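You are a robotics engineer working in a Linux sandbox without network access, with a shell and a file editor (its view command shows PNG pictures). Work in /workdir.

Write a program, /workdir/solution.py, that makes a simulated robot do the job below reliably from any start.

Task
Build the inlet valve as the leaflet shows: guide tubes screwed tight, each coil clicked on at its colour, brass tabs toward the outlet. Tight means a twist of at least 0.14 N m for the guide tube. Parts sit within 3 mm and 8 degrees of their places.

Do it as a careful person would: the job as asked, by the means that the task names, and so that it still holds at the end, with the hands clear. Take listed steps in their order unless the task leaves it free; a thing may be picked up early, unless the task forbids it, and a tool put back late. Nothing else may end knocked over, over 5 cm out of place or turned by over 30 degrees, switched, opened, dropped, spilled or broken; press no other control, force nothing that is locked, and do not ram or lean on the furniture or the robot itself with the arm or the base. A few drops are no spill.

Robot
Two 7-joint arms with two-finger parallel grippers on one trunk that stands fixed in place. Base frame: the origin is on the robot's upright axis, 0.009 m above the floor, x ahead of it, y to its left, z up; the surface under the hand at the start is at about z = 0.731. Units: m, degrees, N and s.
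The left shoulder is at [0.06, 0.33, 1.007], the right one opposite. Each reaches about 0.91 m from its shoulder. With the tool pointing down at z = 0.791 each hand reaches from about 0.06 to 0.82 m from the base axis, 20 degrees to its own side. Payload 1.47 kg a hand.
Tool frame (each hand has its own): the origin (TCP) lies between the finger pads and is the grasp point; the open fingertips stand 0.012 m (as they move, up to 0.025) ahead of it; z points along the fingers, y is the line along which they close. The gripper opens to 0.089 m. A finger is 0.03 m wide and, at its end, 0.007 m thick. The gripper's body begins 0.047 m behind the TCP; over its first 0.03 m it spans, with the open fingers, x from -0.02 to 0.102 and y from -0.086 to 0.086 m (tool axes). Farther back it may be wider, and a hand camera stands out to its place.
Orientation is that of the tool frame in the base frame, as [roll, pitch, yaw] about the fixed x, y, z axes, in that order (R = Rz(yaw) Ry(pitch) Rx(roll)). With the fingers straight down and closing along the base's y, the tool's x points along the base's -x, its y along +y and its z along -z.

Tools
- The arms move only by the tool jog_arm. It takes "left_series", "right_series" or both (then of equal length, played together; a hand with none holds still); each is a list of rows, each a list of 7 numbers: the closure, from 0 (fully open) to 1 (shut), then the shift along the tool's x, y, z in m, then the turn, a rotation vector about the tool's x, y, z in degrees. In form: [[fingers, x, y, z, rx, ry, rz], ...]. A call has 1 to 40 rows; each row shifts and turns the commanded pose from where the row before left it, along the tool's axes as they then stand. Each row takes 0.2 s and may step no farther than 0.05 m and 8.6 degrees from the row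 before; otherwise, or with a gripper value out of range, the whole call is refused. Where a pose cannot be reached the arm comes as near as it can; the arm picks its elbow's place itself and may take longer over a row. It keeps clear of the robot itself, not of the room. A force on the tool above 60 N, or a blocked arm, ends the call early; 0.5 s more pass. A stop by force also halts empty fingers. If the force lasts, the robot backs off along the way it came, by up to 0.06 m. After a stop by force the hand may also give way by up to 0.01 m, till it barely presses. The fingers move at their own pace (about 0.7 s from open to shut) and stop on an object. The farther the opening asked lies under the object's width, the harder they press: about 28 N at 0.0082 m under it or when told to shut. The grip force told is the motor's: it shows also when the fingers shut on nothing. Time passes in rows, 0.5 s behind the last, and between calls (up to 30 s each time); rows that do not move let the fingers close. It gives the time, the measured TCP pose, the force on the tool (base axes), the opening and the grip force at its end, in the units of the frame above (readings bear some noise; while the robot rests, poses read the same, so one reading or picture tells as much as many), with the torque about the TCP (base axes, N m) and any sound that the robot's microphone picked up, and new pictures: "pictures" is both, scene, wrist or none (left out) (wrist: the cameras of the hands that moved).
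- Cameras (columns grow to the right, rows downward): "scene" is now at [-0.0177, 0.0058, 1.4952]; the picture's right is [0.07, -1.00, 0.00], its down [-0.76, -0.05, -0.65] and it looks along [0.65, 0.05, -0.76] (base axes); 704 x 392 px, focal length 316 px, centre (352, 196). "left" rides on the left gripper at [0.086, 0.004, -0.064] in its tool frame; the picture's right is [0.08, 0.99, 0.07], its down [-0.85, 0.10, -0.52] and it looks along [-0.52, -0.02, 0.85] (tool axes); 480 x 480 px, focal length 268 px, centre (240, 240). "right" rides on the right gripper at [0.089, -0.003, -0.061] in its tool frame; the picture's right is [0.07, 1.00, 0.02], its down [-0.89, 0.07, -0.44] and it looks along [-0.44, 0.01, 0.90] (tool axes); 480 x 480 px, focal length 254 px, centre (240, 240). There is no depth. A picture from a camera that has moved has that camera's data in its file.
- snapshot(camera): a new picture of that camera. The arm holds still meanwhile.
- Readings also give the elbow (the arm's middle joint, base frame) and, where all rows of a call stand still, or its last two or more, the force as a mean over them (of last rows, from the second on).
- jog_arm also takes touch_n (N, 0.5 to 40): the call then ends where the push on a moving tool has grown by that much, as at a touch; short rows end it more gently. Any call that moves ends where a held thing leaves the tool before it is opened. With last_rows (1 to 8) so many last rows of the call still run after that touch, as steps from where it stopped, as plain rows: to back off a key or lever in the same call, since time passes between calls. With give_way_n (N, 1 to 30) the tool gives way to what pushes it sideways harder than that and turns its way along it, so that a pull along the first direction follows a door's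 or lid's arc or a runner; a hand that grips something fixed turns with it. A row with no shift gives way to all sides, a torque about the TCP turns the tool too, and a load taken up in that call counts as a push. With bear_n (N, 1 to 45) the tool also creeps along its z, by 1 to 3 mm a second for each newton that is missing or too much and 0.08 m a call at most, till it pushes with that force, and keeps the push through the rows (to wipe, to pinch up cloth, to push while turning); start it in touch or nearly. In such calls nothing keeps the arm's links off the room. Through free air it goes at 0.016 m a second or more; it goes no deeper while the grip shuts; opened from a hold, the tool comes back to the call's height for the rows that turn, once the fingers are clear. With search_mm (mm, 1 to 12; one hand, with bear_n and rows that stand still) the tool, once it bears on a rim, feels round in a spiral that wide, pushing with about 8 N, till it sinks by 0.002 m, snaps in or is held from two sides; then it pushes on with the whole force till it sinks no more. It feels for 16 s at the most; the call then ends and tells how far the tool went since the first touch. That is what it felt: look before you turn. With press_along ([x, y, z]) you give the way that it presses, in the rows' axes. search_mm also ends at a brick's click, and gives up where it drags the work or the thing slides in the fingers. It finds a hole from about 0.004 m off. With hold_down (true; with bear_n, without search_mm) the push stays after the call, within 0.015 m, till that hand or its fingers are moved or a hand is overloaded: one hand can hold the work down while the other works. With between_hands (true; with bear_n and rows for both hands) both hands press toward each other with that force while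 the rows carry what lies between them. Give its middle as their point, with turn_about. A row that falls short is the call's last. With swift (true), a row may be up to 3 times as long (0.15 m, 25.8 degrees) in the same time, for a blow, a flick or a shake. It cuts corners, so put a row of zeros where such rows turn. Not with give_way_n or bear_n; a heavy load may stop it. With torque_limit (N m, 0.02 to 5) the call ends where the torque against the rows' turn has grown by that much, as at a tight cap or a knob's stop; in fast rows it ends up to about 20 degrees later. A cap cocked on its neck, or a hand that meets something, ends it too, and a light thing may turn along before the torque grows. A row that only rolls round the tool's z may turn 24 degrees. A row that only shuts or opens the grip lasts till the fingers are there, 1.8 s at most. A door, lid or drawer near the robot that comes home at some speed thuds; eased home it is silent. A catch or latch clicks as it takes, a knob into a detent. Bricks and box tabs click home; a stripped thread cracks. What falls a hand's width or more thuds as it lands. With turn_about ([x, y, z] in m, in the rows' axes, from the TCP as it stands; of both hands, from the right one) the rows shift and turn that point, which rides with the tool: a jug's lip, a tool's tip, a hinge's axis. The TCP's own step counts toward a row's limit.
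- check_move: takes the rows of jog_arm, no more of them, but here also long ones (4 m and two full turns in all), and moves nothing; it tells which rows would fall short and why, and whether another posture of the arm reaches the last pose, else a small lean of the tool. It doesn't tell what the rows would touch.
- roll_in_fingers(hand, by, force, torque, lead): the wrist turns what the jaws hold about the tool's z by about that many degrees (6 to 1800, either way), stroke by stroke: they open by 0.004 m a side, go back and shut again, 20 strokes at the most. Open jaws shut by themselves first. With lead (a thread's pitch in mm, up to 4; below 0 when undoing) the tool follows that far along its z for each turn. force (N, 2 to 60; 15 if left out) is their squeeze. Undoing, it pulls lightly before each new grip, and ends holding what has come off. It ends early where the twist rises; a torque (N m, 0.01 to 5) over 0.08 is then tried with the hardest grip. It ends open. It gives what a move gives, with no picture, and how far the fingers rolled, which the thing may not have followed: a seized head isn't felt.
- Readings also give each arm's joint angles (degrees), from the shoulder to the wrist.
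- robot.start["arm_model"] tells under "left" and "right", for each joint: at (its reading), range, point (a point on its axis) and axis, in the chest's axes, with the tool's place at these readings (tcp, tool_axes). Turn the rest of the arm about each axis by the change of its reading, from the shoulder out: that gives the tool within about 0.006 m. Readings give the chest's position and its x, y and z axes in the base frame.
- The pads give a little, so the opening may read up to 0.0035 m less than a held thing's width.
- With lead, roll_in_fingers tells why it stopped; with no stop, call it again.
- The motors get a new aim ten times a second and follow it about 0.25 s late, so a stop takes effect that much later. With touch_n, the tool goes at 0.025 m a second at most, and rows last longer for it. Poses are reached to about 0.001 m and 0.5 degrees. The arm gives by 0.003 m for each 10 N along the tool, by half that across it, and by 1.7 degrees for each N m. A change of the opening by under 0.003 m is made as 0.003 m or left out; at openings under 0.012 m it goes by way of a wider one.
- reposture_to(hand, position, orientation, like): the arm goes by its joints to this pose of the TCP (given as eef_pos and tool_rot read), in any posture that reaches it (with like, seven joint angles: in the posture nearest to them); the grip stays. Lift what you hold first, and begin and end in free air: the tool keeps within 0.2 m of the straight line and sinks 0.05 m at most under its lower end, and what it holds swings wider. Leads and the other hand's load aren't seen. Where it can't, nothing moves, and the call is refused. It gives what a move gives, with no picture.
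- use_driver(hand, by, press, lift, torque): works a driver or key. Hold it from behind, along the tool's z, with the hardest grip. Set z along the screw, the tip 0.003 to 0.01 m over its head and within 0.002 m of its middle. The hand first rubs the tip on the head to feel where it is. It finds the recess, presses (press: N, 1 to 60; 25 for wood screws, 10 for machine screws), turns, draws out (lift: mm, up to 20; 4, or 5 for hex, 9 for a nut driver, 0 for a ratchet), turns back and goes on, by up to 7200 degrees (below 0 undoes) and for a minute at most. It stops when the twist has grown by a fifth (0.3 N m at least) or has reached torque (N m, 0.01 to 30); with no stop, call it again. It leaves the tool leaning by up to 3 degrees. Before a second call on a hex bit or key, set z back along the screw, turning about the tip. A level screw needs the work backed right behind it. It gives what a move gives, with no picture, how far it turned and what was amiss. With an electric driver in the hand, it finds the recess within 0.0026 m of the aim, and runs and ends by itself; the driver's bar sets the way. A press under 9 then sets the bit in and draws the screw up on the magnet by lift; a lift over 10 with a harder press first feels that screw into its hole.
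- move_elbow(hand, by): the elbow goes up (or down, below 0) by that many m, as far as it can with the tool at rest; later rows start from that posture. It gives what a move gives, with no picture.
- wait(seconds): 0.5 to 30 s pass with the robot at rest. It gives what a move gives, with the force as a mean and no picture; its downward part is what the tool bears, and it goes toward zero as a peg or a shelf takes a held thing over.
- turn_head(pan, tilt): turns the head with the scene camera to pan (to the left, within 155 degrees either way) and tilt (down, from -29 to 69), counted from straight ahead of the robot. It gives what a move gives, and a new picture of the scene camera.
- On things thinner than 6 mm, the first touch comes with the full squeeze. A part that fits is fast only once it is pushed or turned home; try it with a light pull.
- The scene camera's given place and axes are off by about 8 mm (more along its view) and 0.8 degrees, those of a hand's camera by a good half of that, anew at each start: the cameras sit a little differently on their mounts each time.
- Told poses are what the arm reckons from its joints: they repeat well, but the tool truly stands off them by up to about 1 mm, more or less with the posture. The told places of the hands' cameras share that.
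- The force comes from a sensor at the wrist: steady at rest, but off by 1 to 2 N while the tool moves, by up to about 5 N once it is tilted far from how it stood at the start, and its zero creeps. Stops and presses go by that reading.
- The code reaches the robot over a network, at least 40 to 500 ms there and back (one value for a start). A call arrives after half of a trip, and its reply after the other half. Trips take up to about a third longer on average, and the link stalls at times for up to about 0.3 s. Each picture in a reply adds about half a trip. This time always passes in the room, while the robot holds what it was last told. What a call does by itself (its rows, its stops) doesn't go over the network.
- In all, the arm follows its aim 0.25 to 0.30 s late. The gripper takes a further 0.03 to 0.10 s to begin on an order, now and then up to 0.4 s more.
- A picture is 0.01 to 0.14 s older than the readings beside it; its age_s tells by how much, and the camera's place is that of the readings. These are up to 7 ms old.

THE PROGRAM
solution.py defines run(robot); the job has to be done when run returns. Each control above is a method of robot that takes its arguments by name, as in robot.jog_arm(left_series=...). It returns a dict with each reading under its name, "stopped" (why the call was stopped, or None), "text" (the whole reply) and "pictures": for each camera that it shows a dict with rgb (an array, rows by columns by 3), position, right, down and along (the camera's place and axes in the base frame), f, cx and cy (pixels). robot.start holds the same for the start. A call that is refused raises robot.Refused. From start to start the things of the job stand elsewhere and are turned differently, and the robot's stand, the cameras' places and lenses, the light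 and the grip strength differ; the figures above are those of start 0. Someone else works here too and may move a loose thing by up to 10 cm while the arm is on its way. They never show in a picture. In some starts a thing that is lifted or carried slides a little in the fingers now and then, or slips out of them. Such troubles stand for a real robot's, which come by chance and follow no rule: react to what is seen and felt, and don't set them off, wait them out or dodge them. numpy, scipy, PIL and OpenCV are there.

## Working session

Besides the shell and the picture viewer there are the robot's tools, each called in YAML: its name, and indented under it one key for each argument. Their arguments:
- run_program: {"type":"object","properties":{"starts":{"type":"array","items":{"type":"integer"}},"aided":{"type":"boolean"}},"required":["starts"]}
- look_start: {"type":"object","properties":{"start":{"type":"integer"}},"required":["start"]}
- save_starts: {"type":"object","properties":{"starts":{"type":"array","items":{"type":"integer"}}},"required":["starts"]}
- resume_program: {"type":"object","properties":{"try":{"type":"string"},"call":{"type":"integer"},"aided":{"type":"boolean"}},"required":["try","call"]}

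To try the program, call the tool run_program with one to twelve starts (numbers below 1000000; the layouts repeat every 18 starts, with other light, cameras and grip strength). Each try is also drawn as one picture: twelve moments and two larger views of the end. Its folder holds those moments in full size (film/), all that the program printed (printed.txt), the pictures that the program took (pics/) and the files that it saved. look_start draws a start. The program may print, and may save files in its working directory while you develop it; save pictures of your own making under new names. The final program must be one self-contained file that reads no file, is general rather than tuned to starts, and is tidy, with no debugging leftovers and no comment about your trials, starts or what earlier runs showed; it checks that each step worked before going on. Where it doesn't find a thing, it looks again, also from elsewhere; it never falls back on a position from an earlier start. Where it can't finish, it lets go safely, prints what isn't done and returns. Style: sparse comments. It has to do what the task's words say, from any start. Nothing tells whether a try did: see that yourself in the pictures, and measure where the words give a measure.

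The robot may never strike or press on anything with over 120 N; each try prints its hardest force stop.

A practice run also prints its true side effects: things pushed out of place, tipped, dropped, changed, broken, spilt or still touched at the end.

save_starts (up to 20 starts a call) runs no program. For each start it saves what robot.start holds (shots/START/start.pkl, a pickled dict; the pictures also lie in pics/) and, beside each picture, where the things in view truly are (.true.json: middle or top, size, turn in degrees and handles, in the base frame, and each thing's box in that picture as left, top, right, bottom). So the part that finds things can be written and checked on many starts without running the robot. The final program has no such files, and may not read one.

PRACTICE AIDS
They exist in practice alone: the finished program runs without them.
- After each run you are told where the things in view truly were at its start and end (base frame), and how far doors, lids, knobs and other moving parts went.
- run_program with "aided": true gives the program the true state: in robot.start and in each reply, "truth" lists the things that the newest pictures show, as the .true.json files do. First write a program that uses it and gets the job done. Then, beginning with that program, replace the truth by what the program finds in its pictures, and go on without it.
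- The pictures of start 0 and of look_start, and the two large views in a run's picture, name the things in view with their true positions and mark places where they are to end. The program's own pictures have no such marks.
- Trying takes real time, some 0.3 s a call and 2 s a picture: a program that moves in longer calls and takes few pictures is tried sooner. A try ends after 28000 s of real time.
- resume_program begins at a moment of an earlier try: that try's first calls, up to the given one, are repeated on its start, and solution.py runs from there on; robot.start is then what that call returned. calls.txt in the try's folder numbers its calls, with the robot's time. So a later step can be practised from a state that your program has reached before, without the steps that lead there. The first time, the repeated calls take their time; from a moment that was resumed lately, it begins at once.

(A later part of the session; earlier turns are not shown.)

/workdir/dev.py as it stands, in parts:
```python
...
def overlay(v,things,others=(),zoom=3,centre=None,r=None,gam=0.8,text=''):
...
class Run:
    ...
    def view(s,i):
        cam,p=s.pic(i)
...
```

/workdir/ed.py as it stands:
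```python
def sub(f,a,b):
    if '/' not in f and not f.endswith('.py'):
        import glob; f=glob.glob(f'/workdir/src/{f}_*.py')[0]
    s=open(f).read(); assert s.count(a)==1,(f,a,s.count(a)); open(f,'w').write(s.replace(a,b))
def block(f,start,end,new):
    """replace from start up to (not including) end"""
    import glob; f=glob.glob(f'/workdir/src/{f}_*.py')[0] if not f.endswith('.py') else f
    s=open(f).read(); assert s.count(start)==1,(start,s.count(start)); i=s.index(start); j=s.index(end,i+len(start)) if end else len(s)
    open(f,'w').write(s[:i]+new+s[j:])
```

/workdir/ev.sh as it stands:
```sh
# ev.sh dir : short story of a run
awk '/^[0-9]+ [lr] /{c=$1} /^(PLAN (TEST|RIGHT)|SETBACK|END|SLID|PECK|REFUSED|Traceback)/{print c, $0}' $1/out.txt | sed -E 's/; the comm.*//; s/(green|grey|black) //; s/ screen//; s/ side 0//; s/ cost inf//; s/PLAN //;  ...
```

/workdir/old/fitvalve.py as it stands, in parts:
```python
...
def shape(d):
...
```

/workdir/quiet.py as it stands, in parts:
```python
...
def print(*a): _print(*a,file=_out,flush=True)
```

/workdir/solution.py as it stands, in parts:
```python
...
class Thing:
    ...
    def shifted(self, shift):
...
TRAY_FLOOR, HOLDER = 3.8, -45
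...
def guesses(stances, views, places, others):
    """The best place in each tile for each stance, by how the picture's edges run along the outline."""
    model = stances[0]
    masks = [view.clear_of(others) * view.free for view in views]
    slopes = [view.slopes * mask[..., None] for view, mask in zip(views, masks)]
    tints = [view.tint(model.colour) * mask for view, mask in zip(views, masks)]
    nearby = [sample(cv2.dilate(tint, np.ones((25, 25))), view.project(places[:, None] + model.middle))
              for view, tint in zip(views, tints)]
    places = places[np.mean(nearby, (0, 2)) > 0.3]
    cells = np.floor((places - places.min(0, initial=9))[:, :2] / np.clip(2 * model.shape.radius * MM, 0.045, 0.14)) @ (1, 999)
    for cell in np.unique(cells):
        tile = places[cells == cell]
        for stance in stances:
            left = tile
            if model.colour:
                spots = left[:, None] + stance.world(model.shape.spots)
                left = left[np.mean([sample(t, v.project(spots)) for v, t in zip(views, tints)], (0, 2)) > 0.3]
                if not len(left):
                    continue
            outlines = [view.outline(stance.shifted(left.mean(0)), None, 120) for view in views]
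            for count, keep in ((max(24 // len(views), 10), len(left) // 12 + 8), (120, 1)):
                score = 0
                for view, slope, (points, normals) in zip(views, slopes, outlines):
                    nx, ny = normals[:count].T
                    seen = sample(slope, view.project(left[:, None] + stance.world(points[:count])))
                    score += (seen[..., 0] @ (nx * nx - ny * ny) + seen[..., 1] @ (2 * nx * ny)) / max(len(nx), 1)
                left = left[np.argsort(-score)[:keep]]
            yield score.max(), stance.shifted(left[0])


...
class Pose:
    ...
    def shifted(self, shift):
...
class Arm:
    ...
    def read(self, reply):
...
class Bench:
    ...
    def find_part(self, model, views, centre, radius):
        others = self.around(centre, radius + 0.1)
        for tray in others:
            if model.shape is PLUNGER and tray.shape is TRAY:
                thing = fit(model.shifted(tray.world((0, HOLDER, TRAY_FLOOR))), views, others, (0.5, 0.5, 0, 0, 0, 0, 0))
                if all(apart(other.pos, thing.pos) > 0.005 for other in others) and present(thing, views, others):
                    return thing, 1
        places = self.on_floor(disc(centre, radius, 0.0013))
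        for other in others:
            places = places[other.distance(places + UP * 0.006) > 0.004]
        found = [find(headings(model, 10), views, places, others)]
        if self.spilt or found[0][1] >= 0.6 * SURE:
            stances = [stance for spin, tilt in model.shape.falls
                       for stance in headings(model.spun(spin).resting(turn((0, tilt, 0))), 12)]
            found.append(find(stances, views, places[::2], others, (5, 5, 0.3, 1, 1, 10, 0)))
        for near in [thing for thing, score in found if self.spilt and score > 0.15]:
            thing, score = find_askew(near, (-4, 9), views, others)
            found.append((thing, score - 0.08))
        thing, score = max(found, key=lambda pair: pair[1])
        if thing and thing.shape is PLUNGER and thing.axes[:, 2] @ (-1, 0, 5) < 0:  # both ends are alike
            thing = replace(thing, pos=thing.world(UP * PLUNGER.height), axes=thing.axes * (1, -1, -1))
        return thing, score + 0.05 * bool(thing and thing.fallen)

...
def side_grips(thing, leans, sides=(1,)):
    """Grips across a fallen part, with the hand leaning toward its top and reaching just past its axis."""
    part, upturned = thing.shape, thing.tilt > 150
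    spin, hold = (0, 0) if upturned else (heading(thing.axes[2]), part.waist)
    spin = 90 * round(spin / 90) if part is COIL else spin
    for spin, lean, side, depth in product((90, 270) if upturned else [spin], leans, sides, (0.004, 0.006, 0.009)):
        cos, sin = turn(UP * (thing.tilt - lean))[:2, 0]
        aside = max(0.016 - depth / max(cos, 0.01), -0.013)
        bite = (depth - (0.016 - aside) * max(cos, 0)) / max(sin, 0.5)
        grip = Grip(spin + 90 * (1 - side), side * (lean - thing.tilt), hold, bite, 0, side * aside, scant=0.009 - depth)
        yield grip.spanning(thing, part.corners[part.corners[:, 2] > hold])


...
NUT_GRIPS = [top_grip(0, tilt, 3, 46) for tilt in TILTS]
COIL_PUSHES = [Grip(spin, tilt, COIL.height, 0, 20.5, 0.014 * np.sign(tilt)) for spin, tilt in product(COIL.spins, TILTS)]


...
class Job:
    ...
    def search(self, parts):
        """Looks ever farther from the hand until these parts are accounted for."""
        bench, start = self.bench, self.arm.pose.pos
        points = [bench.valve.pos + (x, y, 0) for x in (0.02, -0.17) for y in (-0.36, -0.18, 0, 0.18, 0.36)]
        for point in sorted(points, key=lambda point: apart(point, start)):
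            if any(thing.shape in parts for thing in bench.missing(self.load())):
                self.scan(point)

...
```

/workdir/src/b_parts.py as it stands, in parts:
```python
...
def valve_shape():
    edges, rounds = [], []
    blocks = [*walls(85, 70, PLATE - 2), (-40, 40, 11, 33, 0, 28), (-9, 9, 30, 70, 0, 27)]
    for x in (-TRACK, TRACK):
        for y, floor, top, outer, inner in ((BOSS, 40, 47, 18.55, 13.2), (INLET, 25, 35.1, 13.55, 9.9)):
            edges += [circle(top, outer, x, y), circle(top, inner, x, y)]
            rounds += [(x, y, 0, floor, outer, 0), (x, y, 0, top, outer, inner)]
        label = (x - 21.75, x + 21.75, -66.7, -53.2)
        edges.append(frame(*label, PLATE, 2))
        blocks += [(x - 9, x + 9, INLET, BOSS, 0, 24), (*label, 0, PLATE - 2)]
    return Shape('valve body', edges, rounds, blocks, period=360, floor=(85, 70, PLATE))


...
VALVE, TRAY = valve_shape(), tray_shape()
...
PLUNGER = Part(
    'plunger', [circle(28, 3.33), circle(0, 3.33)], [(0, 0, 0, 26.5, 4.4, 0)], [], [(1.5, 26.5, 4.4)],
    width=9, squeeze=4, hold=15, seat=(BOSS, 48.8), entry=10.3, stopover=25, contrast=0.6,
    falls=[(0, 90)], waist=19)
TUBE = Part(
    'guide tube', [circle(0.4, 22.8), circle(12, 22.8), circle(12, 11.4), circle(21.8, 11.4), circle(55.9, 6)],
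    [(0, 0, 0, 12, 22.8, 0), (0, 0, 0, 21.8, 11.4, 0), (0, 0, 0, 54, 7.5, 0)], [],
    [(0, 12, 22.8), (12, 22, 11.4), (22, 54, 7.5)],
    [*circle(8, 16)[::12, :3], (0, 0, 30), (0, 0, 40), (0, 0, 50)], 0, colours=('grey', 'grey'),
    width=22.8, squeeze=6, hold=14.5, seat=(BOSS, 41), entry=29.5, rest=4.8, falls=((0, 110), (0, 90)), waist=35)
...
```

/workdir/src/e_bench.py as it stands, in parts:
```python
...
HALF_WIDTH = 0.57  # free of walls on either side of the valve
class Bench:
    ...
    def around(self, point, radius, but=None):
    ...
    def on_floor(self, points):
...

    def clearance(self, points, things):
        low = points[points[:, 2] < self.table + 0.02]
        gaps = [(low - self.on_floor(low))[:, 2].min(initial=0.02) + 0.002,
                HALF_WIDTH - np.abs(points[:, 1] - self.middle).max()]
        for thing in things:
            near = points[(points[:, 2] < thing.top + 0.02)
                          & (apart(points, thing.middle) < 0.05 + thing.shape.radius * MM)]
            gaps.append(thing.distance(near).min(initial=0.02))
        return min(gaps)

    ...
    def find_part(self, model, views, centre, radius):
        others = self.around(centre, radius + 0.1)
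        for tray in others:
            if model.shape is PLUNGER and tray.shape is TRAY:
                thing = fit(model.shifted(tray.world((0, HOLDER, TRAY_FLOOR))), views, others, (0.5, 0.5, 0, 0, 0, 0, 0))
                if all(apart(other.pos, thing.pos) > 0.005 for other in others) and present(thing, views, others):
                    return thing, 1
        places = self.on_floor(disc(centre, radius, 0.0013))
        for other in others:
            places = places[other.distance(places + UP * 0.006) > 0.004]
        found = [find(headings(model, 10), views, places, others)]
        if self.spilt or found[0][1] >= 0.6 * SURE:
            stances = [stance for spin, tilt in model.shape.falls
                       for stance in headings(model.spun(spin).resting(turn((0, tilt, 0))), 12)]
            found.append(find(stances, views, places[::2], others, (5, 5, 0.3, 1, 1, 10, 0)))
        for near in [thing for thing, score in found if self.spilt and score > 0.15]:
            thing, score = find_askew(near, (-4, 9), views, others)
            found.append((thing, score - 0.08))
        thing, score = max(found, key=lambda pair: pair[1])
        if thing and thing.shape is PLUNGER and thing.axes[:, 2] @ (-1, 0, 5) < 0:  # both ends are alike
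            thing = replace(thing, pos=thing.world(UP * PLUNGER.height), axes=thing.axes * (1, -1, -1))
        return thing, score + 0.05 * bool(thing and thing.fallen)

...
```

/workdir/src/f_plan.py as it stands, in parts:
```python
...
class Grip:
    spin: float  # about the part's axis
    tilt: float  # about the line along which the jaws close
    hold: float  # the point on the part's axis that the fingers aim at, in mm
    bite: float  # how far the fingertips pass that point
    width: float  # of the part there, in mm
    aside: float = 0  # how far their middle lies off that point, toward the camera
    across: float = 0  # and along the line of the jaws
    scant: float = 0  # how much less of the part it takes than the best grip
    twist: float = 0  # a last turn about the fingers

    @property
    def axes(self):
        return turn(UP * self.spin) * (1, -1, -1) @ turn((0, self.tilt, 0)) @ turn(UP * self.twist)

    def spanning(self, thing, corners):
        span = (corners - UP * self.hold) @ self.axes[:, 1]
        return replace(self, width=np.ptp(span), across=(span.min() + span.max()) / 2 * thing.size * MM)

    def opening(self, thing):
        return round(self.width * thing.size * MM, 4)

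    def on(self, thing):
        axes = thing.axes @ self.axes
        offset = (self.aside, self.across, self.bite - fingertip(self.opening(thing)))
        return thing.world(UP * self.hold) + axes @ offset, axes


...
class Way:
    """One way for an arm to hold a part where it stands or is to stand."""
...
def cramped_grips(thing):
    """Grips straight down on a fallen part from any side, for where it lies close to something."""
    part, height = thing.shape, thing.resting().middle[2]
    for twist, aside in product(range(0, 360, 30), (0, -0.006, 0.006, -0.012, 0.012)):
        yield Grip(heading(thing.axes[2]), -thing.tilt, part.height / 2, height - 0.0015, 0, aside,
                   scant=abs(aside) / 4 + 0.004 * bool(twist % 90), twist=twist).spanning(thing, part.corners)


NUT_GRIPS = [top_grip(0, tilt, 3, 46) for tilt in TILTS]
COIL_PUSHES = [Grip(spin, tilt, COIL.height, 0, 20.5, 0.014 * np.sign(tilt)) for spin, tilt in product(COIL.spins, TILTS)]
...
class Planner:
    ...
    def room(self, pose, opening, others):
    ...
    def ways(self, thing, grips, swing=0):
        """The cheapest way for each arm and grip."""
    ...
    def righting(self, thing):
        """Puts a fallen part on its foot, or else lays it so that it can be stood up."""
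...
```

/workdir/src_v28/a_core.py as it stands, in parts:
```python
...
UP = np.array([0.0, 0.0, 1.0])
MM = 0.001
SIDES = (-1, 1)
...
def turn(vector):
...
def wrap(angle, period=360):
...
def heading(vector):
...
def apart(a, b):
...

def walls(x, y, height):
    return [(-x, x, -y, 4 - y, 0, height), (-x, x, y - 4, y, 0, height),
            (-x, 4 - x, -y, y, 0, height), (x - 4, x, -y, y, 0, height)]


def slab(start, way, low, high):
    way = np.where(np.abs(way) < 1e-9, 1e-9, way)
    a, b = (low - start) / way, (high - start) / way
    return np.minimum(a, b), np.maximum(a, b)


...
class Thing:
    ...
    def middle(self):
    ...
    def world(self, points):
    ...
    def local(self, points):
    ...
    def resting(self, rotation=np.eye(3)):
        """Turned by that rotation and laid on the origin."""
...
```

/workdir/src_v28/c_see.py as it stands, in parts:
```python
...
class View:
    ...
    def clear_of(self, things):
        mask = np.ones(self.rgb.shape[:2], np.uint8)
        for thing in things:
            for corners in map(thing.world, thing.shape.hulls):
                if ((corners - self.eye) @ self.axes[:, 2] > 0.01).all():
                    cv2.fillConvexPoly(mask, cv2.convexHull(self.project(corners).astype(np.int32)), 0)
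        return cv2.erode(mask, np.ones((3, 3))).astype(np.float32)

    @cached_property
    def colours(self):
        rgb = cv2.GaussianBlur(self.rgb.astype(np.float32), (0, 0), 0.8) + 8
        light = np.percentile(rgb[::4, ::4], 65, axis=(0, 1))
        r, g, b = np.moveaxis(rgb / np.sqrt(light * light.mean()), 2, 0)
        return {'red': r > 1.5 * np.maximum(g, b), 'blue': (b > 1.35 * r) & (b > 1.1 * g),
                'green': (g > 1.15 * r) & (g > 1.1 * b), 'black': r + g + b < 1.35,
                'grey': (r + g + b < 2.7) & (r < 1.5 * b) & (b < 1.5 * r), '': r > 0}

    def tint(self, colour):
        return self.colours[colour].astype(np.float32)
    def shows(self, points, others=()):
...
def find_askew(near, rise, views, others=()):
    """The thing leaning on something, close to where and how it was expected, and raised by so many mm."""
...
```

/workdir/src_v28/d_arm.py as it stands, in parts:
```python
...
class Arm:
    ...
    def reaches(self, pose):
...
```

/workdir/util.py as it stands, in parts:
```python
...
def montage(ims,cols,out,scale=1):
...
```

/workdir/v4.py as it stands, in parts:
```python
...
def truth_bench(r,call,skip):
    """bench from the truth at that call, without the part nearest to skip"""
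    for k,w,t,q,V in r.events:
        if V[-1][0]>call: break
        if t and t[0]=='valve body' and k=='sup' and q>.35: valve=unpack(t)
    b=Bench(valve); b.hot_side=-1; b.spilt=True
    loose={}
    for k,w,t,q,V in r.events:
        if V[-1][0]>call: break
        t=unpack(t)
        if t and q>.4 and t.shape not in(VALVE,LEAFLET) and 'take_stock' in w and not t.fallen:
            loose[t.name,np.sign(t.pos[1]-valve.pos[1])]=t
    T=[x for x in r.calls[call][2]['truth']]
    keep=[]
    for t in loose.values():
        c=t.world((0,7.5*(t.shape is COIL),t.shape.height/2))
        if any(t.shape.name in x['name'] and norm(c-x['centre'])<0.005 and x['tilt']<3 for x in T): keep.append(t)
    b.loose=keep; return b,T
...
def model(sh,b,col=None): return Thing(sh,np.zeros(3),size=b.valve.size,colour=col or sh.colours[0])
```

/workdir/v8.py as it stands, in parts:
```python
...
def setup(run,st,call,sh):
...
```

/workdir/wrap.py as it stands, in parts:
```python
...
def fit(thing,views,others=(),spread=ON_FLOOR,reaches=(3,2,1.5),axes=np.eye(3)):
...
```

View /workdir/pics/a.png

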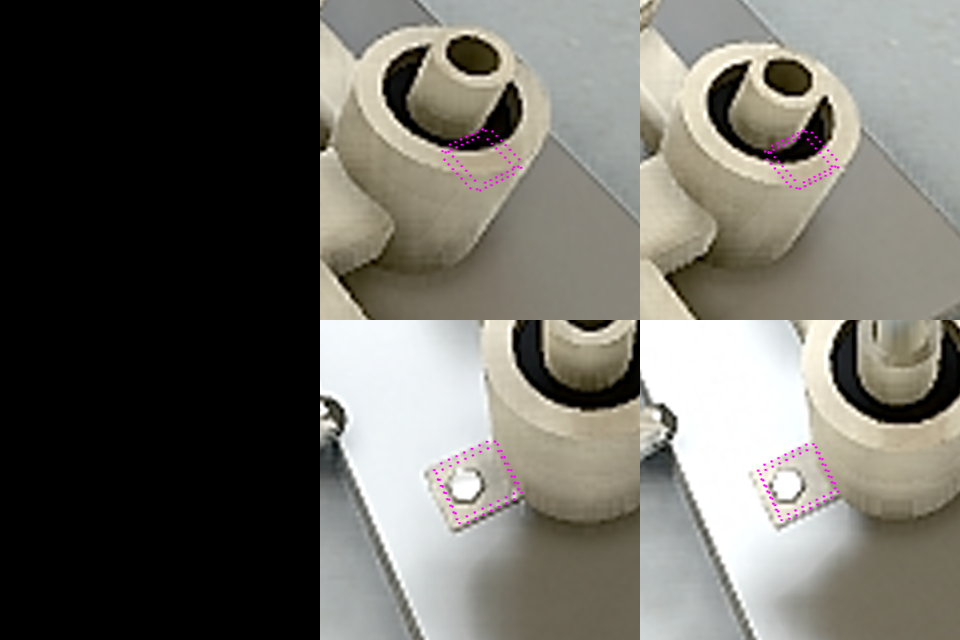

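```bash
cd /workdir && cat > p9.py <<'E'
from ed import *
sub('b',"(-40, 40, 11, 33, 0, 28), (-9, 9, 30, 70, 0, 27)]","(-40, 40, 11, 33, 0, 28), (-9, 9, 30, 70, 0, 27),\n              (-72, 72, 14, 30, 0, 15)]")
E
python p9.py; sed -i "s/'take_stock' in w and/'take_stock' in w and 'knocked' not in w and 'askew' not in w and/" v4.py; cat > v9.py <<'E'
from v8 import *
r,b,vs,t,p=setup(29,126,130,PLUNGER)
tray=min([o for o in b.loose if o.shape is TRAY],key=lambda o:apart(o.pos,t.pos)); print(tray.local(t.pos),tray.local(t.world(UP*28)))
for g in cramped_grips(t):
    if abs(g.aside)>0.01 and g.twist<180:
        pose=Way(p.arms[1],g).pose(t); print(g.twist,g.aside,round(g.width,1),round(p.room(pose,g.opening(t),b.around(t.pos,.3,t))*1000,1),end=' | ')
print(); print(len(p.ways(t,cramped_grips(t))))
E
python v9.py | cut -c1-450; grep -E "^(20[0-9]|21[0-9]) |FIND.*plunger" runs/029_start132/out.txt | sed -n '/^201/,$p' | sed 's/recover.scan.take_stock.//' | cut -c1-125 | head -16
```

```text
126 130 0.4 [ 0.05 -0.61 -0.01] 91 90 ['tray', 'red coil', 'grey guide tube', 'tray', 'blue coil', 'grey guide tube', 'plunger', 'plunger']
[  0.96 -75.81   8.87] [-26.37 -81.88   8.4 ]
0 -0.012 8.6 -2.0 | 0 0.012 8.6 -2.0 | 30 -0.012 20.7 -2.0 | 30 0.012 20.7 -1.9 | 60 -0.012 28.1 -3.9 | 60 0.012 28.1 -1.7 | 90 -0.012 28.1 -6.4 | 90 0.012 28.1 -2.0 | 120 -0.012 28.1 -1.9 | 120 0.012 28.1 -2.0 | 150 -0.012 20.7 -5.0 | 150 0.012 20.7 -2.0 | 
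0
201 l fetch.pick 796.4 [553.6 -156.4 816.1] j [36 57 16 58 -15 67 5] F [-0.2 -0.5 -0.2] Tz 0.0 w 8.8 19.8
202 l deliver.insert.go 799.5 [654.5 88.1 862.7] j [14 40 11 78 -8 62 5] F [-0.3 -0.5 0.2] Tz 0.01 w 20.8 0.1
203 l recover.back_off 800.4 [655.2 88.5 862.8] j [14 40 11 78 -8 62 5] F [0.0 0.0 -0.1] Tz 0.0 w 20.8 0.1
204 l recover.scan.views_of.look.go 805.8 [649.5 59.6 892.3] j [29 40 -7 73 5 67 100] F [-0.2 -0.1 0.0] Tz 0.0 w 88.3 0.1
205 l recover.scan.views_of.look.go 810.4 [627.6 100.5 892.7] j [14 32 10 87 -6 62 4] F [-0.1 -0.5 0.0] Tz 0.0 w 88.3 0.1
206 l recover.scan.views_of.look.go 815.0 [671.4 114.3 892.2] j [1 42 28 73 -20 69 -92] F [0.0 -0.1 0.1] Tz 0.0 w 88.3 0.0
    FIND account_for.find_part plunger 0.23 [655.1 59.8 743.3] tilt 0 s 0.997 dT [15.1 29.8 14.3] Ttilt 60 0.5s
    FIND account_for.find_part plunger 0.26 [678.8 87.9 747.8] tilt 90 s 0.997 dT [52.8 58.6 4.9] Ttilt 60 3.3s
    FIND account_for.find_part.find_askew plunger 0.28 [656.3 48.3 753.0] tilt 10 s 0.997 dT [14.1 19.1 23.7] Ttilt 60 0.3s
    FIND account_for.find_part.find_askew plunger 0.26 [679.0 87.6 749.1] tilt 84 s 0.997 dT [52.8 58.6 7.5] Ttilt 60 3.6s
    FIND account_for.find_askew plunger 0.33 [641.7 163.6 783.1] tilt 14 s 0.997 dT [5.0 133.2 53.7] Ttilt 60 0.3s
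    FIND account_for.find_askew plunger 0.36 [654.4 87.6 783.5] tilt 15 s 0.997 dT [17.9 56.5 54.0] Ttilt 60 0.3s
207 l fetch.search.scan.views_of.look.tuck_elbow 825.8 [671.5 114.0 892.4] j [8 40 17 73 -12 68 -96] F [0.0 -0.2 0.1] Tz 0.0 
208 l fetch.search.scan.views_of.look.go 827.9 [662.4 149.0 892.7] j [4 36 17 81 -11 65 -96] F [0.0 -0.4 0.3] Tz 0.0 w 88.3 0
209 l fetch.search.scan.views_of.look.go 832.5 [619.5 132.4 892.3] j [18 27 2 93 -1 60 1] F [0.0 -0.1 0.0] Tz 0.0 w 88.3 0.1
210 l fetch.search.scan.views_of.look.go 837.2 [642.8 93.1 892.6] j [32 36 -14 80 9 65 98] F [-0.4 0.0 -0.2] Tz 0.0 w 88.3 0.
```

```bash
cd /workdir && cat > p10.py <<'E'
from ed import *
block('a',"def walls(","def slab(",'''def walls(x, y, height, thick=2.7):
    return [(-x, x, -y, thick - y, 0, height), (-x, x, y - thick, y, 0, height),
            (-x, thick - x, -y, y, 0, height), (x - thick, x, -y, y, 0, height)]


''')
block('f',"    part, height = thing.shape, thing.resting().middle[2]","NUT_GRIPS",'''    part, bite = thing.shape, min(thing.resting().middle[2] - 0.0015, 0.006)
    for twist, aside in product(range(0, 360, 15), (0, -0.006, 0.006, -0.013, 0.013)):
        yield Grip(heading(thing.axes[2]), -thing.tilt, part.height / 2, bite, 0, aside,
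                   scant=abs(aside) / 4 + 0.004 * bool(twist % 90), twist=twist).spanning(thing, part.corners)


''')
sub('e',"""            thing, score = find_askew(near, (-4, 9), views, others)
            found.append((thing, score - 0.08))
""","""            thing, score = find_askew(near, (-4, 9), views, others)
            if thing and self.over_floor(thing.world(thing.shape.corners)) > -0.003:
                found.append((thing, score - 0.08))
""")
sub('e',"""    def clearance(self, points, things):
        low = points[points[:, 2] < self.table + 0.02]
        gaps = [(low - self.on_floor(low))[:, 2].min(initial=0.02) + 0.002,
                HALF_WIDTH - np.abs(points[:, 1] - self.middle).max()]
""","""    def over_floor(self, points):
        low = points[points[:, 2] < self.table + 0.02]
        return (low - self.on_floor(low))[:, 2].min(initial=0.02)

    def clearance(self, points, things):
        gaps = [self.over_floor(points) + 0.002, HALF_WIDTH - np.abs(points[:, 1] - self.middle).max()]
""")
E
python p10.py; cat > v9.py <<'E'
from v8 import *
for a in ((29,126,130,PLUNGER),(29,137,222,TUBE),(28,128,253,TUBE)):
    r,b,vs,t,p=setup(*a); t0=time.time()
    try: m=p.righting(t); g=m.take.grip; print('  ',m.thing.name,m.take.arm.name,'twist',g.twist,'aside',g.aside,'w',round(g.width,1),round(time.time()-t0))
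    except Setback as e: print(e, len(p.ways(t,cramped_grips(t))))
E
python v9.py | cut -c1-150
```

```text
126 130 0.4 [ 0.04 -0.61  0.  ] 91 90 ['tray', 'red coil', 'grey guide tube', 'tray', 'blue coil', 'grey guide tube', 'plunger', 'plunger']
no way to get at the plunger 0
137 222 0.48 [ 0.26 -0.68  0.32] 97 96 ['tray', 'red coil', 'tray', 'blue coil', 'grey guide tube', 'grey guide tube']
   grey guide tube right twist 225 aside 0 w 59.7 6
128 253 0.53 [-0.48  0.29  0.53] 110 109 ['tray', 'red coil', 'tray', 'blue coil', 'grey guide tube']
   grey guide tube right twist 150 aside 0 w 52.1 12
```

```bash
cd /workdir && cat > v9.py <<'E'
from v8 import *
for a in ((29,126,130,PLUNGER),(29,137,222,TUBE)):
    r,b,vs,t,p=setup(*a); o=[]
    for g in cramped_grips(t):
        pose=Way(p.arms[1],g).pose(t); o.append((round(p.room(pose,g.opening(t),b.around(t.pos,.3,t))*1000,1),g.twist,g.aside,round(g.width),round(p.room(pose,g.opening(t),[])*1000,1),int(p.arms[1].reaches(pose))))
    print(*[' '.join(map(str,x))+' |' for x in sorted(o)[::-1][:14]])
E
python v9.py | cut -c1-450
```

```text
126 130 0.4 [ 0.04 -0.61  0.  ] 91 90 ['tray', 'red coil', 'grey guide tube', 'tray', 'blue coil', 'grey guide tube', 'plunger', 'plunger']
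-0.5 195 -0.013 15 3.7 1 | -0.5 15 0.013 15 3.7 1 | -0.7 225 -0.013 25 3.7 1 | -0.7 45 0.013 25 3.7 1 | -0.8 195 -0.006 15 3.7 1 | -0.8 15 0.006 15 3.7 1 | -0.9 285 0.006 29 3.7 1 | -0.9 105 -0.006 29 3.7 0 | -1.1 315 -0.006 25 3.7 1 | -1.1 285 -0.013 29 3.7 1 | -1.1 240 -0.013 28 3.7 1 | -1.1 195 0 15 3.7 1 | -1.1 135 0.006 25 3.7 1 | -1.1 105 0.013 29 3.7 0 |
137 222 0.48 [ 0.26 -0.68  0.32] 97 96 ['tray', 'red coil', 'tray', 'blue coil', 'grey guide tube', 'grey guide tube']
4.8 255 -0.013 62 4.9 1 | 4.8 240 0 63 4.9 1 | 4.8 240 -0.006 63 4.9 1 | 4.8 240 -0.013 63 4.9 1 | 4.8 225 0.006 60 4.9 1 | 4.8 225 0 60 4.9 1 | 4.8 225 -0.006 60 4.9 1 | 4.8 225 -0.013 60 4.9 1 | 4.8 210 0.013 53 4.9 1 | 4.8 210 0.006 53 4.9 1 | 4.8 210 0 53 4.9 1 | 4.8 210 -0.006 53 4.9 1 | 4.8 210 -0.013 53 4.9 1 | 4.8 195 -0.006 47 4.9 1 |
```

```bash
cd /workdir && cat > p11.py <<'E'
from ed import *
sub('f',"""    twist: float = 0  # a last turn about the fingers
""","""    twist: float = 0  # a further turn about the fingers
    cant: float = 0  # and a last tilt, onto their corners
""")
sub('f',"""        return turn(UP * self.spin) * (1, -1, -1) @ turn((0, self.tilt, 0)) @ turn(UP * self.twist)
""","""        wrist = Rotation.from_euler('YZY', (self.tilt, self.twist, self.cant), degrees=True).as_matrix()
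        return turn(UP * self.spin) * (1, -1, -1) @ wrist
""")
sub('f',"""    @property
    def axes(self):
        wrist""","""    @cached_property
    def axes(self):
        wrist""")
block('f',"    for twist, aside in product(range(0, 360, 15)","NUT_GRIPS",'''    for twist, side, (aside, cant) in product(range(0, 360, 15), SIDES, ((0, 0), (0.006, 0), (0.013, 0), (0.013, 22))):
        grip = Grip(heading(thing.axes[2]), -thing.tilt, part.height / 2, bite, 0, side * aside,
                    scant=aside / 4 + abs(wrap(twist, 90)) * MM / 5, twist=twist, cant=side * cant)
        yield grip.spanning(thing, part.corners)


''')
E
python p11.py; cat > v9.py <<'E'
from v8 import *
for a in ((29,126,130,PLUNGER),(29,137,222,TUBE),(28,128,253,TUBE)):
    r,b,vs,t,p=setup(*a); t0=time.time()
    try: m=p.righting(t); g=m.take.grip; P=m.take.pose(t); print('  ',m.thing.name,m.take.arm.name,'twist',g.twist,'aside',g.aside,g.cant,m.take.spin,'w',round(g.width,1),'lean',round(norm(P.lean)),'room',round(1000*p.room(P,g.opening(t),b.around(t.pos,.3,t)),1),round(time.time()-t0))
    except Setback as e: print(e, len(p.ways(t,cramped_grips(t))))
E
python v9.py | cut -c1-110
```

```text
126 130 0.4 [ 0.04 -0.61  0.  ] 91 90 ['tray', 'red coil', 'grey guide tube', 'tray', 'blue coil', 'grey guide
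   plunger right twist 285 aside 0.013 22 0 w 29.0 lean 22 room 1.9 8
137 222 0.48 [ 0.26 -0.68  0.32] 97 96 ['tray', 'red coil', 'tray', 'blue coil', 'grey guide tube', 'grey guid
   grey guide tube right twist 195 aside -0.006 0 0 w 47.1 lean 0 room 4.8 11
128 253 0.53 [-0.48  0.29  0.53] 110 109 ['tray', 'red coil', 'tray', 'blue coil', 'grey guide tube']
   grey guide tube left twist 285 aside 0.006 0 0 w 62.8 lean 0 room 3.4 18
```

```bash
cd /workdir && cat src/*.py test_drop.py wrap.py > solution.py; python -c "import solution"; awk 'length>120{print FILENAME":"FNR": "length}' src/*.py; du -sh runs; df -h /workdir | tail -1
```

```text
src/c_see.py:168: 127
src/e_bench.py:138: 121
src/f_plan.py:91: 121
src/f_plan.py:105: 122
3.4G	runs
/dev/vda        252G  4.9G   77G   7% /
```

run_program:
  starts: [126,132,137,112,115,123]
  aided: true

```text
start 126: the program ran to its end; ended at 1338 s after 357 calls; force stops 0; side effects: none; picture: runs/030_start126/film.png
truly, at the start (base frame, m): inlet valve body middle [0.606, 0.064, 0.755], turned -100.0 degrees; diaphragm middle [0.627, 0.433, 0.745], turned -179.0 degrees; plunger middle [0.582, 0.373, 0.749], turned 21.0 degrees; filter screen middle [0.615, 0.307, 0.747], turned 84.0 degrees; diaphragm middle [0.592, -0.145, 0.745], turned -34.0 degrees; plunger middle [0.563, -0.2, 0.749], turned 34.0 degrees; filter screen middle [0.577, -0.257, 0.747], turned 93.0 degrees; guide tube middle [0.69, 0.415, 0.764], turned -147.0 degrees; red coil middle [0.69, -0.238, 0.75], turned -148.0 degrees; guide tube middle [0.642, -0.132, 0.764], turned 168.0 degrees; blue coil middle [0.707, 0.323, 0.75], turned 119.0 degrees; beige parts tray middle [0.637, -0.182, 0.738], turned -79.0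 degrees; white parts tray middle [0.648, 0.382, 0.738], turned -90.0 degrees
truly, at the end (base frame, m): inlet valve body middle [0.606, 0.064, 0.755], turned -100.0 degrees; filter screen middle [0.563, 0.031, 0.769], turned 82.0 degrees; filter screen middle [0.577, 0.11, 0.769], turned 81.0 degrees; guide tube middle [0.635, 0.1, 0.802], turned -150.0 degrees; red coil middle [0.643, 0.098, 0.812], turned -100.0 degrees; guide tube middle [0.622, 0.02, 0.802], turned -169.0 degrees; blue coil middle [0.629, 0.019, 0.812], turned -100.0 degrees; white parts tray middle [0.648, 0.382, 0.738], turned -90.0 degrees; beige parts tray middle [0.637, -0.182, 0.738], turned -79.0 degrees

start 132: the program ran to its end; ended at 1677 s after 435 calls; force stops 0; side effects: none; picture: runs/030_start132/film.png
truly, at the start (base frame, m): inlet valve body middle [0.628, 0.124, 0.757], turned -81.0 degrees; diaphragm middle [0.574, 0.463, 0.747], turned 2.0 degrees; plunger middle [0.549, 0.396, 0.751], turned 68.0 degrees; filter screen middle [0.552, 0.351, 0.749], turned 80.0 degrees; diaphragm middle [0.62, -0.096, 0.747], turned -174.0 degrees; plunger middle [0.555, -0.156, 0.751], turned -174.0 degrees; filter screen middle [0.528, -0.23, 0.749], turned 96.0 degrees; guide tube middle [0.672, 0.451, 0.765], turned 98.0 degrees; red coil middle [0.63, 0.34, 0.752], turned -172.0 degrees; guide tube middle [0.671, -0.183, 0.765], turned 163.0 degrees; blue coil middle [0.624, -0.258, 0.752], turned -1.0 degrees; beige parts tray middle [0.618, -0.186, 0.74], turned -122.0 degrees; white parts tray middle [0.619, 0.399, 0.74], turned -100.0 degrees
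truly, at the end (base frame, m): inlet valve body middle [0.628, 0.123, 0.757], turned -81.0 degrees; filter screen middle [0.598, 0.079, 0.77], turned -81.0 degrees; filter screen middle [0.586, 0.156, 0.77], turned 98.0 degrees; guide tube middle [0.656, 0.088, 0.802], turned 102.0 degrees; red coil middle [0.651, 0.166, 0.812], turned -81.0 degrees; guide tube middle [0.644, 0.165, 0.802], turned -109.0 degrees; blue coil middle [0.663, 0.089, 0.812], turned -82.0 degrees; white parts tray middle [0.619, 0.399, 0.74], turned -100.0 degrees; beige parts tray middle [0.617, -0.186, 0.74], turned -122.0 degrees

start 137: the program ran to its end; ended at 3281 s after 817 calls; force stops 0; side effects: none; picture: runs/030_start137/film.png
truly, at the start (base frame, m): inlet valve body middle [0.623, -0.053, 0.772], turned -98.0 degrees; diaphragm middle [0.652, 0.261, 0.762], turned 44.0 degrees; plunger middle [0.622, 0.177, 0.766], turned -103.0 degrees; filter screen middle [0.612, 0.139, 0.764], turned -12.0 degrees; diaphragm middle [0.63, -0.279, 0.762], turned 4.0 degrees; plunger middle [0.64, -0.346, 0.766], turned 113.0 degrees; filter screen middle [0.602, -0.397, 0.764], turned 16.0 degrees; guide tube middle [0.706, 0.222, 0.78], turned 124.0 degrees; red coil middle [0.702, -0.409, 0.767], turned 41.0 degrees; guide tube middle [0.7, -0.309, 0.78], turned -33.0 degrees; blue coil middle [0.709, 0.101, 0.767], turned -156.0 degrees; beige parts tray middle [0.66, -0.359, 0.756], turned -99.0 degrees
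truly, at the end (base frame, m): inlet valve body middle [0.623, -0.054, 0.772], turned -98.0 degrees; guide tube middle [0.649, -0.02, 0.815], turned 102.0 degrees; red coil middle [0.656, -0.021, 0.824], turned -98.0 degrees; guide tube middle [0.638, -0.094, 0.815], turned -83.0 degrees; blue coil middle [0.813, 0.1, 0.764], turned -141.0 degrees; beige parts tray middle [0.66, -0.359, 0.756], turned -99.0 degrees; white parts tray middle [0.683, 0.179, 0.756], turned -99.0 degrees
Giving up: the work does not get on.
Not done: the coil on the COLD side.

start 112: the program ran to its end; ended at 2672 s after 471 calls; force stops 0; side effects: iv plunger1 was dropped, not set down; picture: runs/030_start112/film.png
truly, at the start (base frame, m): inlet valve body middle [0.687, -0.02, 0.758], turned -105.0 degrees; diaphragm middle [0.696, 0.389, 0.748], turned 101.0 degrees; filter screen middle [0.648, 0.239, 0.75], turned 136.0 degrees; diaphragm middle [0.663, -0.244, 0.748], turned 160.0 degrees; plunger middle [0.654, -0.316, 0.752], turned 126.0 degrees; filter screen middle [0.665, -0.357, 0.75], turned -157.0 degrees; guide tube middle [0.78, 0.343, 0.767], turned 138.0 degrees; red coil middle [0.728, -0.349, 0.753], turned -43.0 degrees; guide tube middle [0.749, -0.256, 0.767], turned -140.0 degrees; blue coil middle [0.717, 0.252, 0.753], turned 55.0 degrees; white parts tray middle [0.721, 0.299, 0.741], turned -113.0 degrees
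truly, at the end (base frame, m): inlet valve body middle [0.687, -0.02, 0.758], turned -105.0 degrees; diaphragm middle [0.72, 0.012, 0.785], turned 84.0 degrees; plunger middle [0.72, 0.013, 0.798], turned -170.0 degrees; filter screen middle [0.662, 0.028, 0.772], turned 75.0 degrees; diaphragm middle [0.698, -0.064, 0.785], turned -173.0 degrees; filter screen middle [0.641, -0.048, 0.772], turned -106.0 degrees; guide tube middle [0.78, 0.343, 0.767], turned 138.0 degrees; red coil middle [0.728, -0.349, 0.753], turned -43.0 degrees; guide tube middle [0.749, -0.256, 0.767], turned -140.0 degrees; blue coil middle [0.717, 0.252, 0.753], turned 55.0 degrees; beige parts tray middle [0.7, -0.317, 0.741], turned -91.0 degrees; white parts tray middle [0.721, 0.299, 0.741], turned -113.0 degrees
Giving up: no way to get at the plunger.
Not done: the plunger on the COLD side.
Not done: the guide tube on the HOT side.
Not done: the guide tube on the COLD side.
Not done: the coil on the HOT side.
Not done: the coil on the COLD side.

start 115: the program ran to its end; ended at 1902 s after 370 calls; force stops 0; side effects: none; picture: runs/030_start115/film.png
truly, at the start (base frame, m): inlet valve body middle [0.638, -0.129, 0.755], turned -65.0 degrees; diaphragm middle [0.563, 0.218, 0.745], turned -17.0 degrees; plunger middle [0.566, 0.164, 0.75], turned 164.0 degrees; filter screen middle [0.592, 0.117, 0.748], turned 132.0 degrees; diaphragm middle [0.534, -0.302, 0.745], turned 31.0 degrees; plunger middle [0.527, -0.372, 0.75], turned 134.0 degrees; filter screen middle [0.523, -0.398, 0.748], turned -130.0 degrees; guide tube middle [0.647, 0.198, 0.764], turned 155.0 degrees; red coil middle [0.641, -0.395, 0.751], turned 140.0 degrees;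 guide tube middle [0.642, -0.322, 0.764], turned 62.0 degrees; blue coil middle [0.672, 0.103, 0.751], turned -64.0 degrees; beige parts tray middle [0.588, -0.352, 0.739], turned -97.0 degrees; white parts tray middle [0.627, 0.165, 0.739], turned -87.0 degrees
truly, at the end (base frame, m): inlet valve body middle [0.638, -0.129, 0.755], turned -65.0 degrees; diaphragm middle [0.675, -0.155, 0.781], turned -84.0 degrees; plunger middle [0.675, -0.155, 0.795], turned 114.0 degrees; filter screen middle [0.589, -0.109, 0.769], turned 115.0 degrees; filter screen middle [0.622, -0.18, 0.769], turned 114.0 degrees; guide tube middle [0.641, -0.084, 0.801], turned -163.0 degrees; red coil middle [0.641, -0.395, 0.751], turned 140.0 degrees; guide tube middle [0.622, -0.113, 0.764], turned 11.0 degrees; blue coil middle [0.672, 0.103, 0.751], turned -64.0 degrees; beige parts tray middle [0.588, -0.352, 0.739], turned -97.0 degrees; white parts tray middle [0.627, 0.165, 0.739], turned -87.0 degrees
Giving up: no way to get at the grey guide tube.
Not done: the guide tube on the COLD side.
Not done: the coil on the HOT side.
Not done: the coil on the COLD side.

start 123: the program ran to its end; ended at 1898 s after 488 calls; force stops 0; side effects: none; picture: runs/030_start123/film.png
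truly, at the start (base frame, m): inlet valve body middle [0.661, 0.141, 0.77], turned -49.0 degrees; diaphragm middle [0.598, 0.456, 0.759], turned -13.0 degrees; plunger middle [0.601, 0.42, 0.764], turned 42.0 degrees; filter screen middle [0.632, 0.349, 0.762], turned 169.0 degrees; diaphragm middle [0.589, -0.133, 0.759], turned 31.0 degrees; plunger middle [0.654, -0.18, 0.764], turned 58.0 degrees; filter screen middle [0.683, -0.225, 0.762], turned -78.0 degrees; guide tube middle [0.683, 0.511, 0.779], turned -178.0 degrees; red coil middle [0.736, -0.183, 0.765], turned 164.0 degrees; guide tube middle [0.695, -0.073, 0.779], turned 173.0 degrees; blue coil middle [0.724, 0.4, 0.765], turned 102.0 degrees; white parts tray middle [0.658, 0.444, 0.753], turned -58.0 degrees
truly, at the end (base frame, m): inlet valve body middle [0.661, 0.141, 0.77], turned -49.0 degrees; filter screen middle [0.66, 0.085, 0.784], turned -50.0 degrees; filter screen middle [0.606, 0.147, 0.784], turned -50.0 degrees; guide tube middle [0.705, 0.125, 0.818], turned -112.0 degrees; red coil middle [0.658, 0.192, 0.828], turned -50.0 degrees; guide tube middle [0.652, 0.187, 0.818], turned -81.0 degrees; blue coil middle [0.711, 0.13, 0.828], turned -50.0 degrees; white parts tray middle [0.658, 0.444, 0.753], turned -58.0 degrees; beige parts tray middle [0.678, -0.169, 0.753], turned -60.0 degrees
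```

```bash
cd /workdir && for s in 137 112 115; do echo == $s; bash ev.sh runs/030_start$s 100 | awk '{k=$0; sub(/^[0-9]+ /,"",k); if(k!=p) print; p=k}' | tac | sed '/TEST/q' | tac | head -14; done; bash ev.sh runs/030_start137 100 | sed -n '/TEST guide/,/TEST coil/p' | head -20
```

```text
== 137
378 TEST blue coil 6 11
422 ! no coil can be brought to its seat
817 END [('coil', 1)] 213 MB
== 112
146 TEST plunger 7 9
216 RIGHT plunger right tilt -77 scant 0 lean 12@51 > 12@0 ptilt 89>89
218 ! the plunger is not where it was
258 ! no way to get at the plunger
266 ! the plunger is not where it was
292 RIGHT plunger right tilt -77 scant 0 lean 12@47 > 12@0 ptilt 89>89
293 ! the plunger is not where it was
312 RIGHT plunger right tilt -90 scant 3 lean 22@-29 > 22@-0 ptilt 90>90
315 ! the fingers met something beside the plunger
356 ! no plunger can be brought to its seat
384 RIGHT plunger right tilt -76 scant 0 lean 12@51 > 12@0 ptilt 88>88
386 ! the plunger is not where it was
407 RIGHT CLEAR plunger right tilt 0 scant 10 cost 54.7 lean 1@55 > 0@8 ptilt 1>0
410 ! the plunger is not between the fingers
== 115
192 TEST guide tube 6 9
291 ! no way to get at the guide tube
370 END [('guide tube', 1), ('coil', -1), ('coil', 1)] 213 MB
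254 TEST guide tube 5 9
378 TEST blue coil 6 11
422 ! no coil can be brought to its seat
464 ! no coil can be brought to its seat
505 ! no coil can be brought to its seat
552 ! no coil can be brought to its seat
594 ! no coil can be brought to its seat
642 ! no coil can be brought to its seat
682 ! no coil can be brought to its seat
728 ! no coil can be brought to its seat
771 ! no coil can be brought to its seat
810 ! no coil can be brought to its seat
817 END [('coil', 1)] 213 MB
```

```bash
cd /workdir && cat > v7.py <<'E'
from dev import *
ims=[]
for st,c0,P in ((115,193,(0.622,-0.113,0.764)),(137,379,(0.813,0.1,0.764))):
    r=Run(30,st); n=0
    for i in range(c0,c0+45):
        if isinstance(r.calls[i][2],str) or not r.calls[i][2].get('pictures'): continue
        v=r.view(i)
        if n<3 and v.shows(np.array([P]))[0]: n+=1; ims.append(overlay(v,[],zoom=2,centre=P,r=85,text=str(i)))
montage(ims,3,'pics/a.png')
E
rm -f pics/a.png; python v7.py | cut -c1-250; sed -n '/^192 /,/^200 /p' runs/030_start115/out.txt | grep -E "FIND|SETB" | sed 's/recover.scan.take_stock.//' | cut -c1-140 | head
```

```text
SETBACK deliver.insert.go dropped for the test
    FIND account_for.find_part grey guide tube 0.15 [630.3 -140.4 742.2] tilt 0 s 0.999 dT [18.3 -38.4 6.1] Ttilt 93 0.8s
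    FIND account_for.find_part grey guide tube 0.25 [618.4 -113.4 764.9] tilt 93 s 0.999 dT [15.9 -37.6 -0.6] Ttilt 93 7.7s
    FIND account_for.find_part.find_askew grey guide tube 0.15 [627.7 -142.3 741.8] tilt 10 s 0.999 dT [10.7 -41.1 5.3] Ttilt 93 0.8s
    FIND account_for.find_part.find_askew grey guide tube 0.29 [617.5 -112.6 764.8] tilt 97 s 0.999 dT [16.0 -36.2 -2.5] Ttilt 93 7.1s
    FIND account_for.find_askew grey guide tube 0.24 [639.4 -82.6 778.7] tilt 13 s 0.999 dT [24.9 24.9 42.0] Ttilt 93 0.9s
    FIND account_for.find_askew grey guide tube 0.21 [671.7 -146.8 774.9] tilt 4 s 0.999 dT [60.1 -46.9 38.8] Ttilt 93 0.9s
```

View /workdir/pics/a.png

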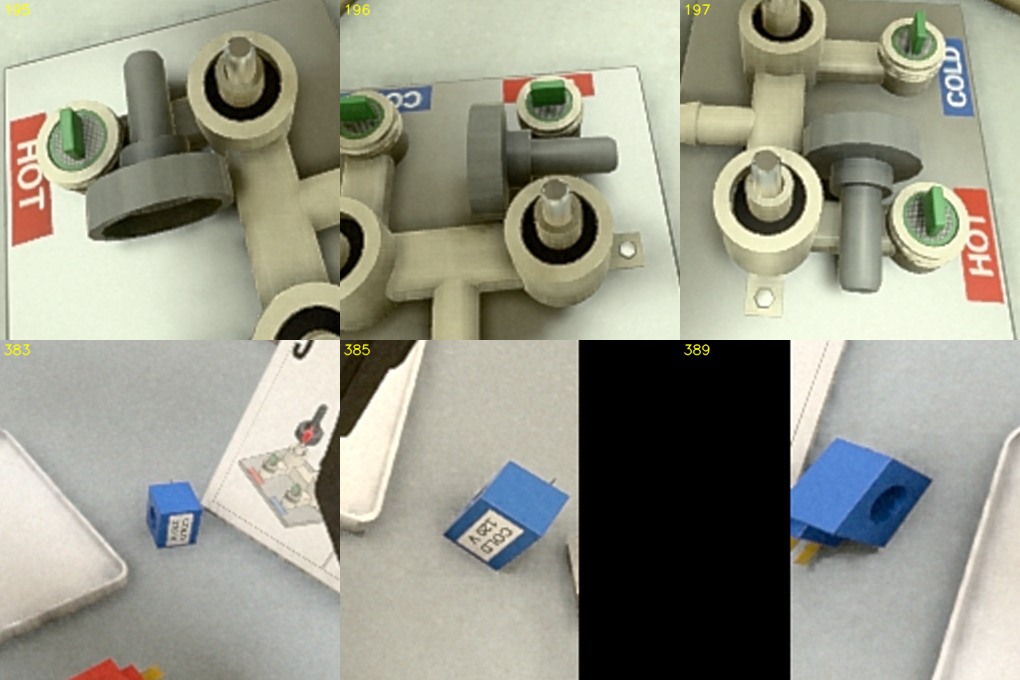

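```bash
cd /workdir && cat > p12.py <<'E'
from ed import *
sub('g',"for x in (0.02, -0.17) for y","for x in (0.12, -0.03, -0.18) for y")
sub('c',"""    cells = np.floor((places - places.min(0, initial=9))[:, :2] / np.clip(2 * model.shape.radius * MM, 0.045, 0.14)) @ (1, 999)
""","""    tile_width = np.clip(2 * model.shape.radius * MM, 0.045, 0.14)
    cells = np.floor((places - places.min(0, initial=9))[:, :2] / tile_width) @ (1, 999)
""")
sub('e',"""                thing = fit(model.shifted(tray.world((0, HOLDER, TRAY_FLOOR))), views, others, (0.5, 0.5, 0, 0, 0, 0, 0))
""","""                in_holder = model.shifted(tray.world((0, HOLDER, TRAY_FLOOR)))
                thing = fit(in_holder, views, others, (0.5, 0.5, 0, 0, 0, 0, 0))
""")
sub('f',"""hold, bite, 0, side * aside, scant=0.009 - depth)""","""hold, bite, 0, side * aside,
                    scant=0.009 - depth)""")
sub('f',"""0.014 * np.sign(tilt)) for spin""","""0.014 * np.sign(tilt))
               for spin""")
E
python p12.py; awk 'length>120{print FILENAME":"FNR": "length}' src/*.py; cat src/*.py > /tmp/all.py; python - <<'E'
import ast,re,collections
s=open('/tmp/all.py').read(); T=ast.parse(s)
words=collections.Counter(re.findall(r'[A-Za-z_]\w*',re.sub(r'#.*','',s)))
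names=set()
for n in ast.walk(T):
    if isinstance(n,(ast.FunctionDef,ast.ClassDef)): names.add(n.name)
    if isinstance(n,ast.Name) and isinstance(n.ctx,ast.Store): names.add(n.id)
    if isinstance(n,ast.Attribute) and isinstance(n.ctx,ast.Store): names.add(n.attr)
    if isinstance(n,ast.alias): names.add(n.asname or n.name)
print([n for n in names if words[n]<2])
for f in ast.walk(T):
    if isinstance(f,ast.FunctionDef):
        st={n.id for n in ast.walk(f) if isinstance(n,ast.Name) and isinstance(n.ctx,ast.Store)}|{a.arg for a in f.args.args}
        ld={n.id for n in ast.walk(f) if isinstance(n,ast.Name) and isinstance(n.ctx,ast.Load)}
        if st-ld-{'_'}: print(f.name,st-ld-{'_'})
E
cat src/*.py wrap.py > solution.py; python -c "import solution"
```

```text
['__lt__', '__post_init__', '__bool__']
park {'self'}
```

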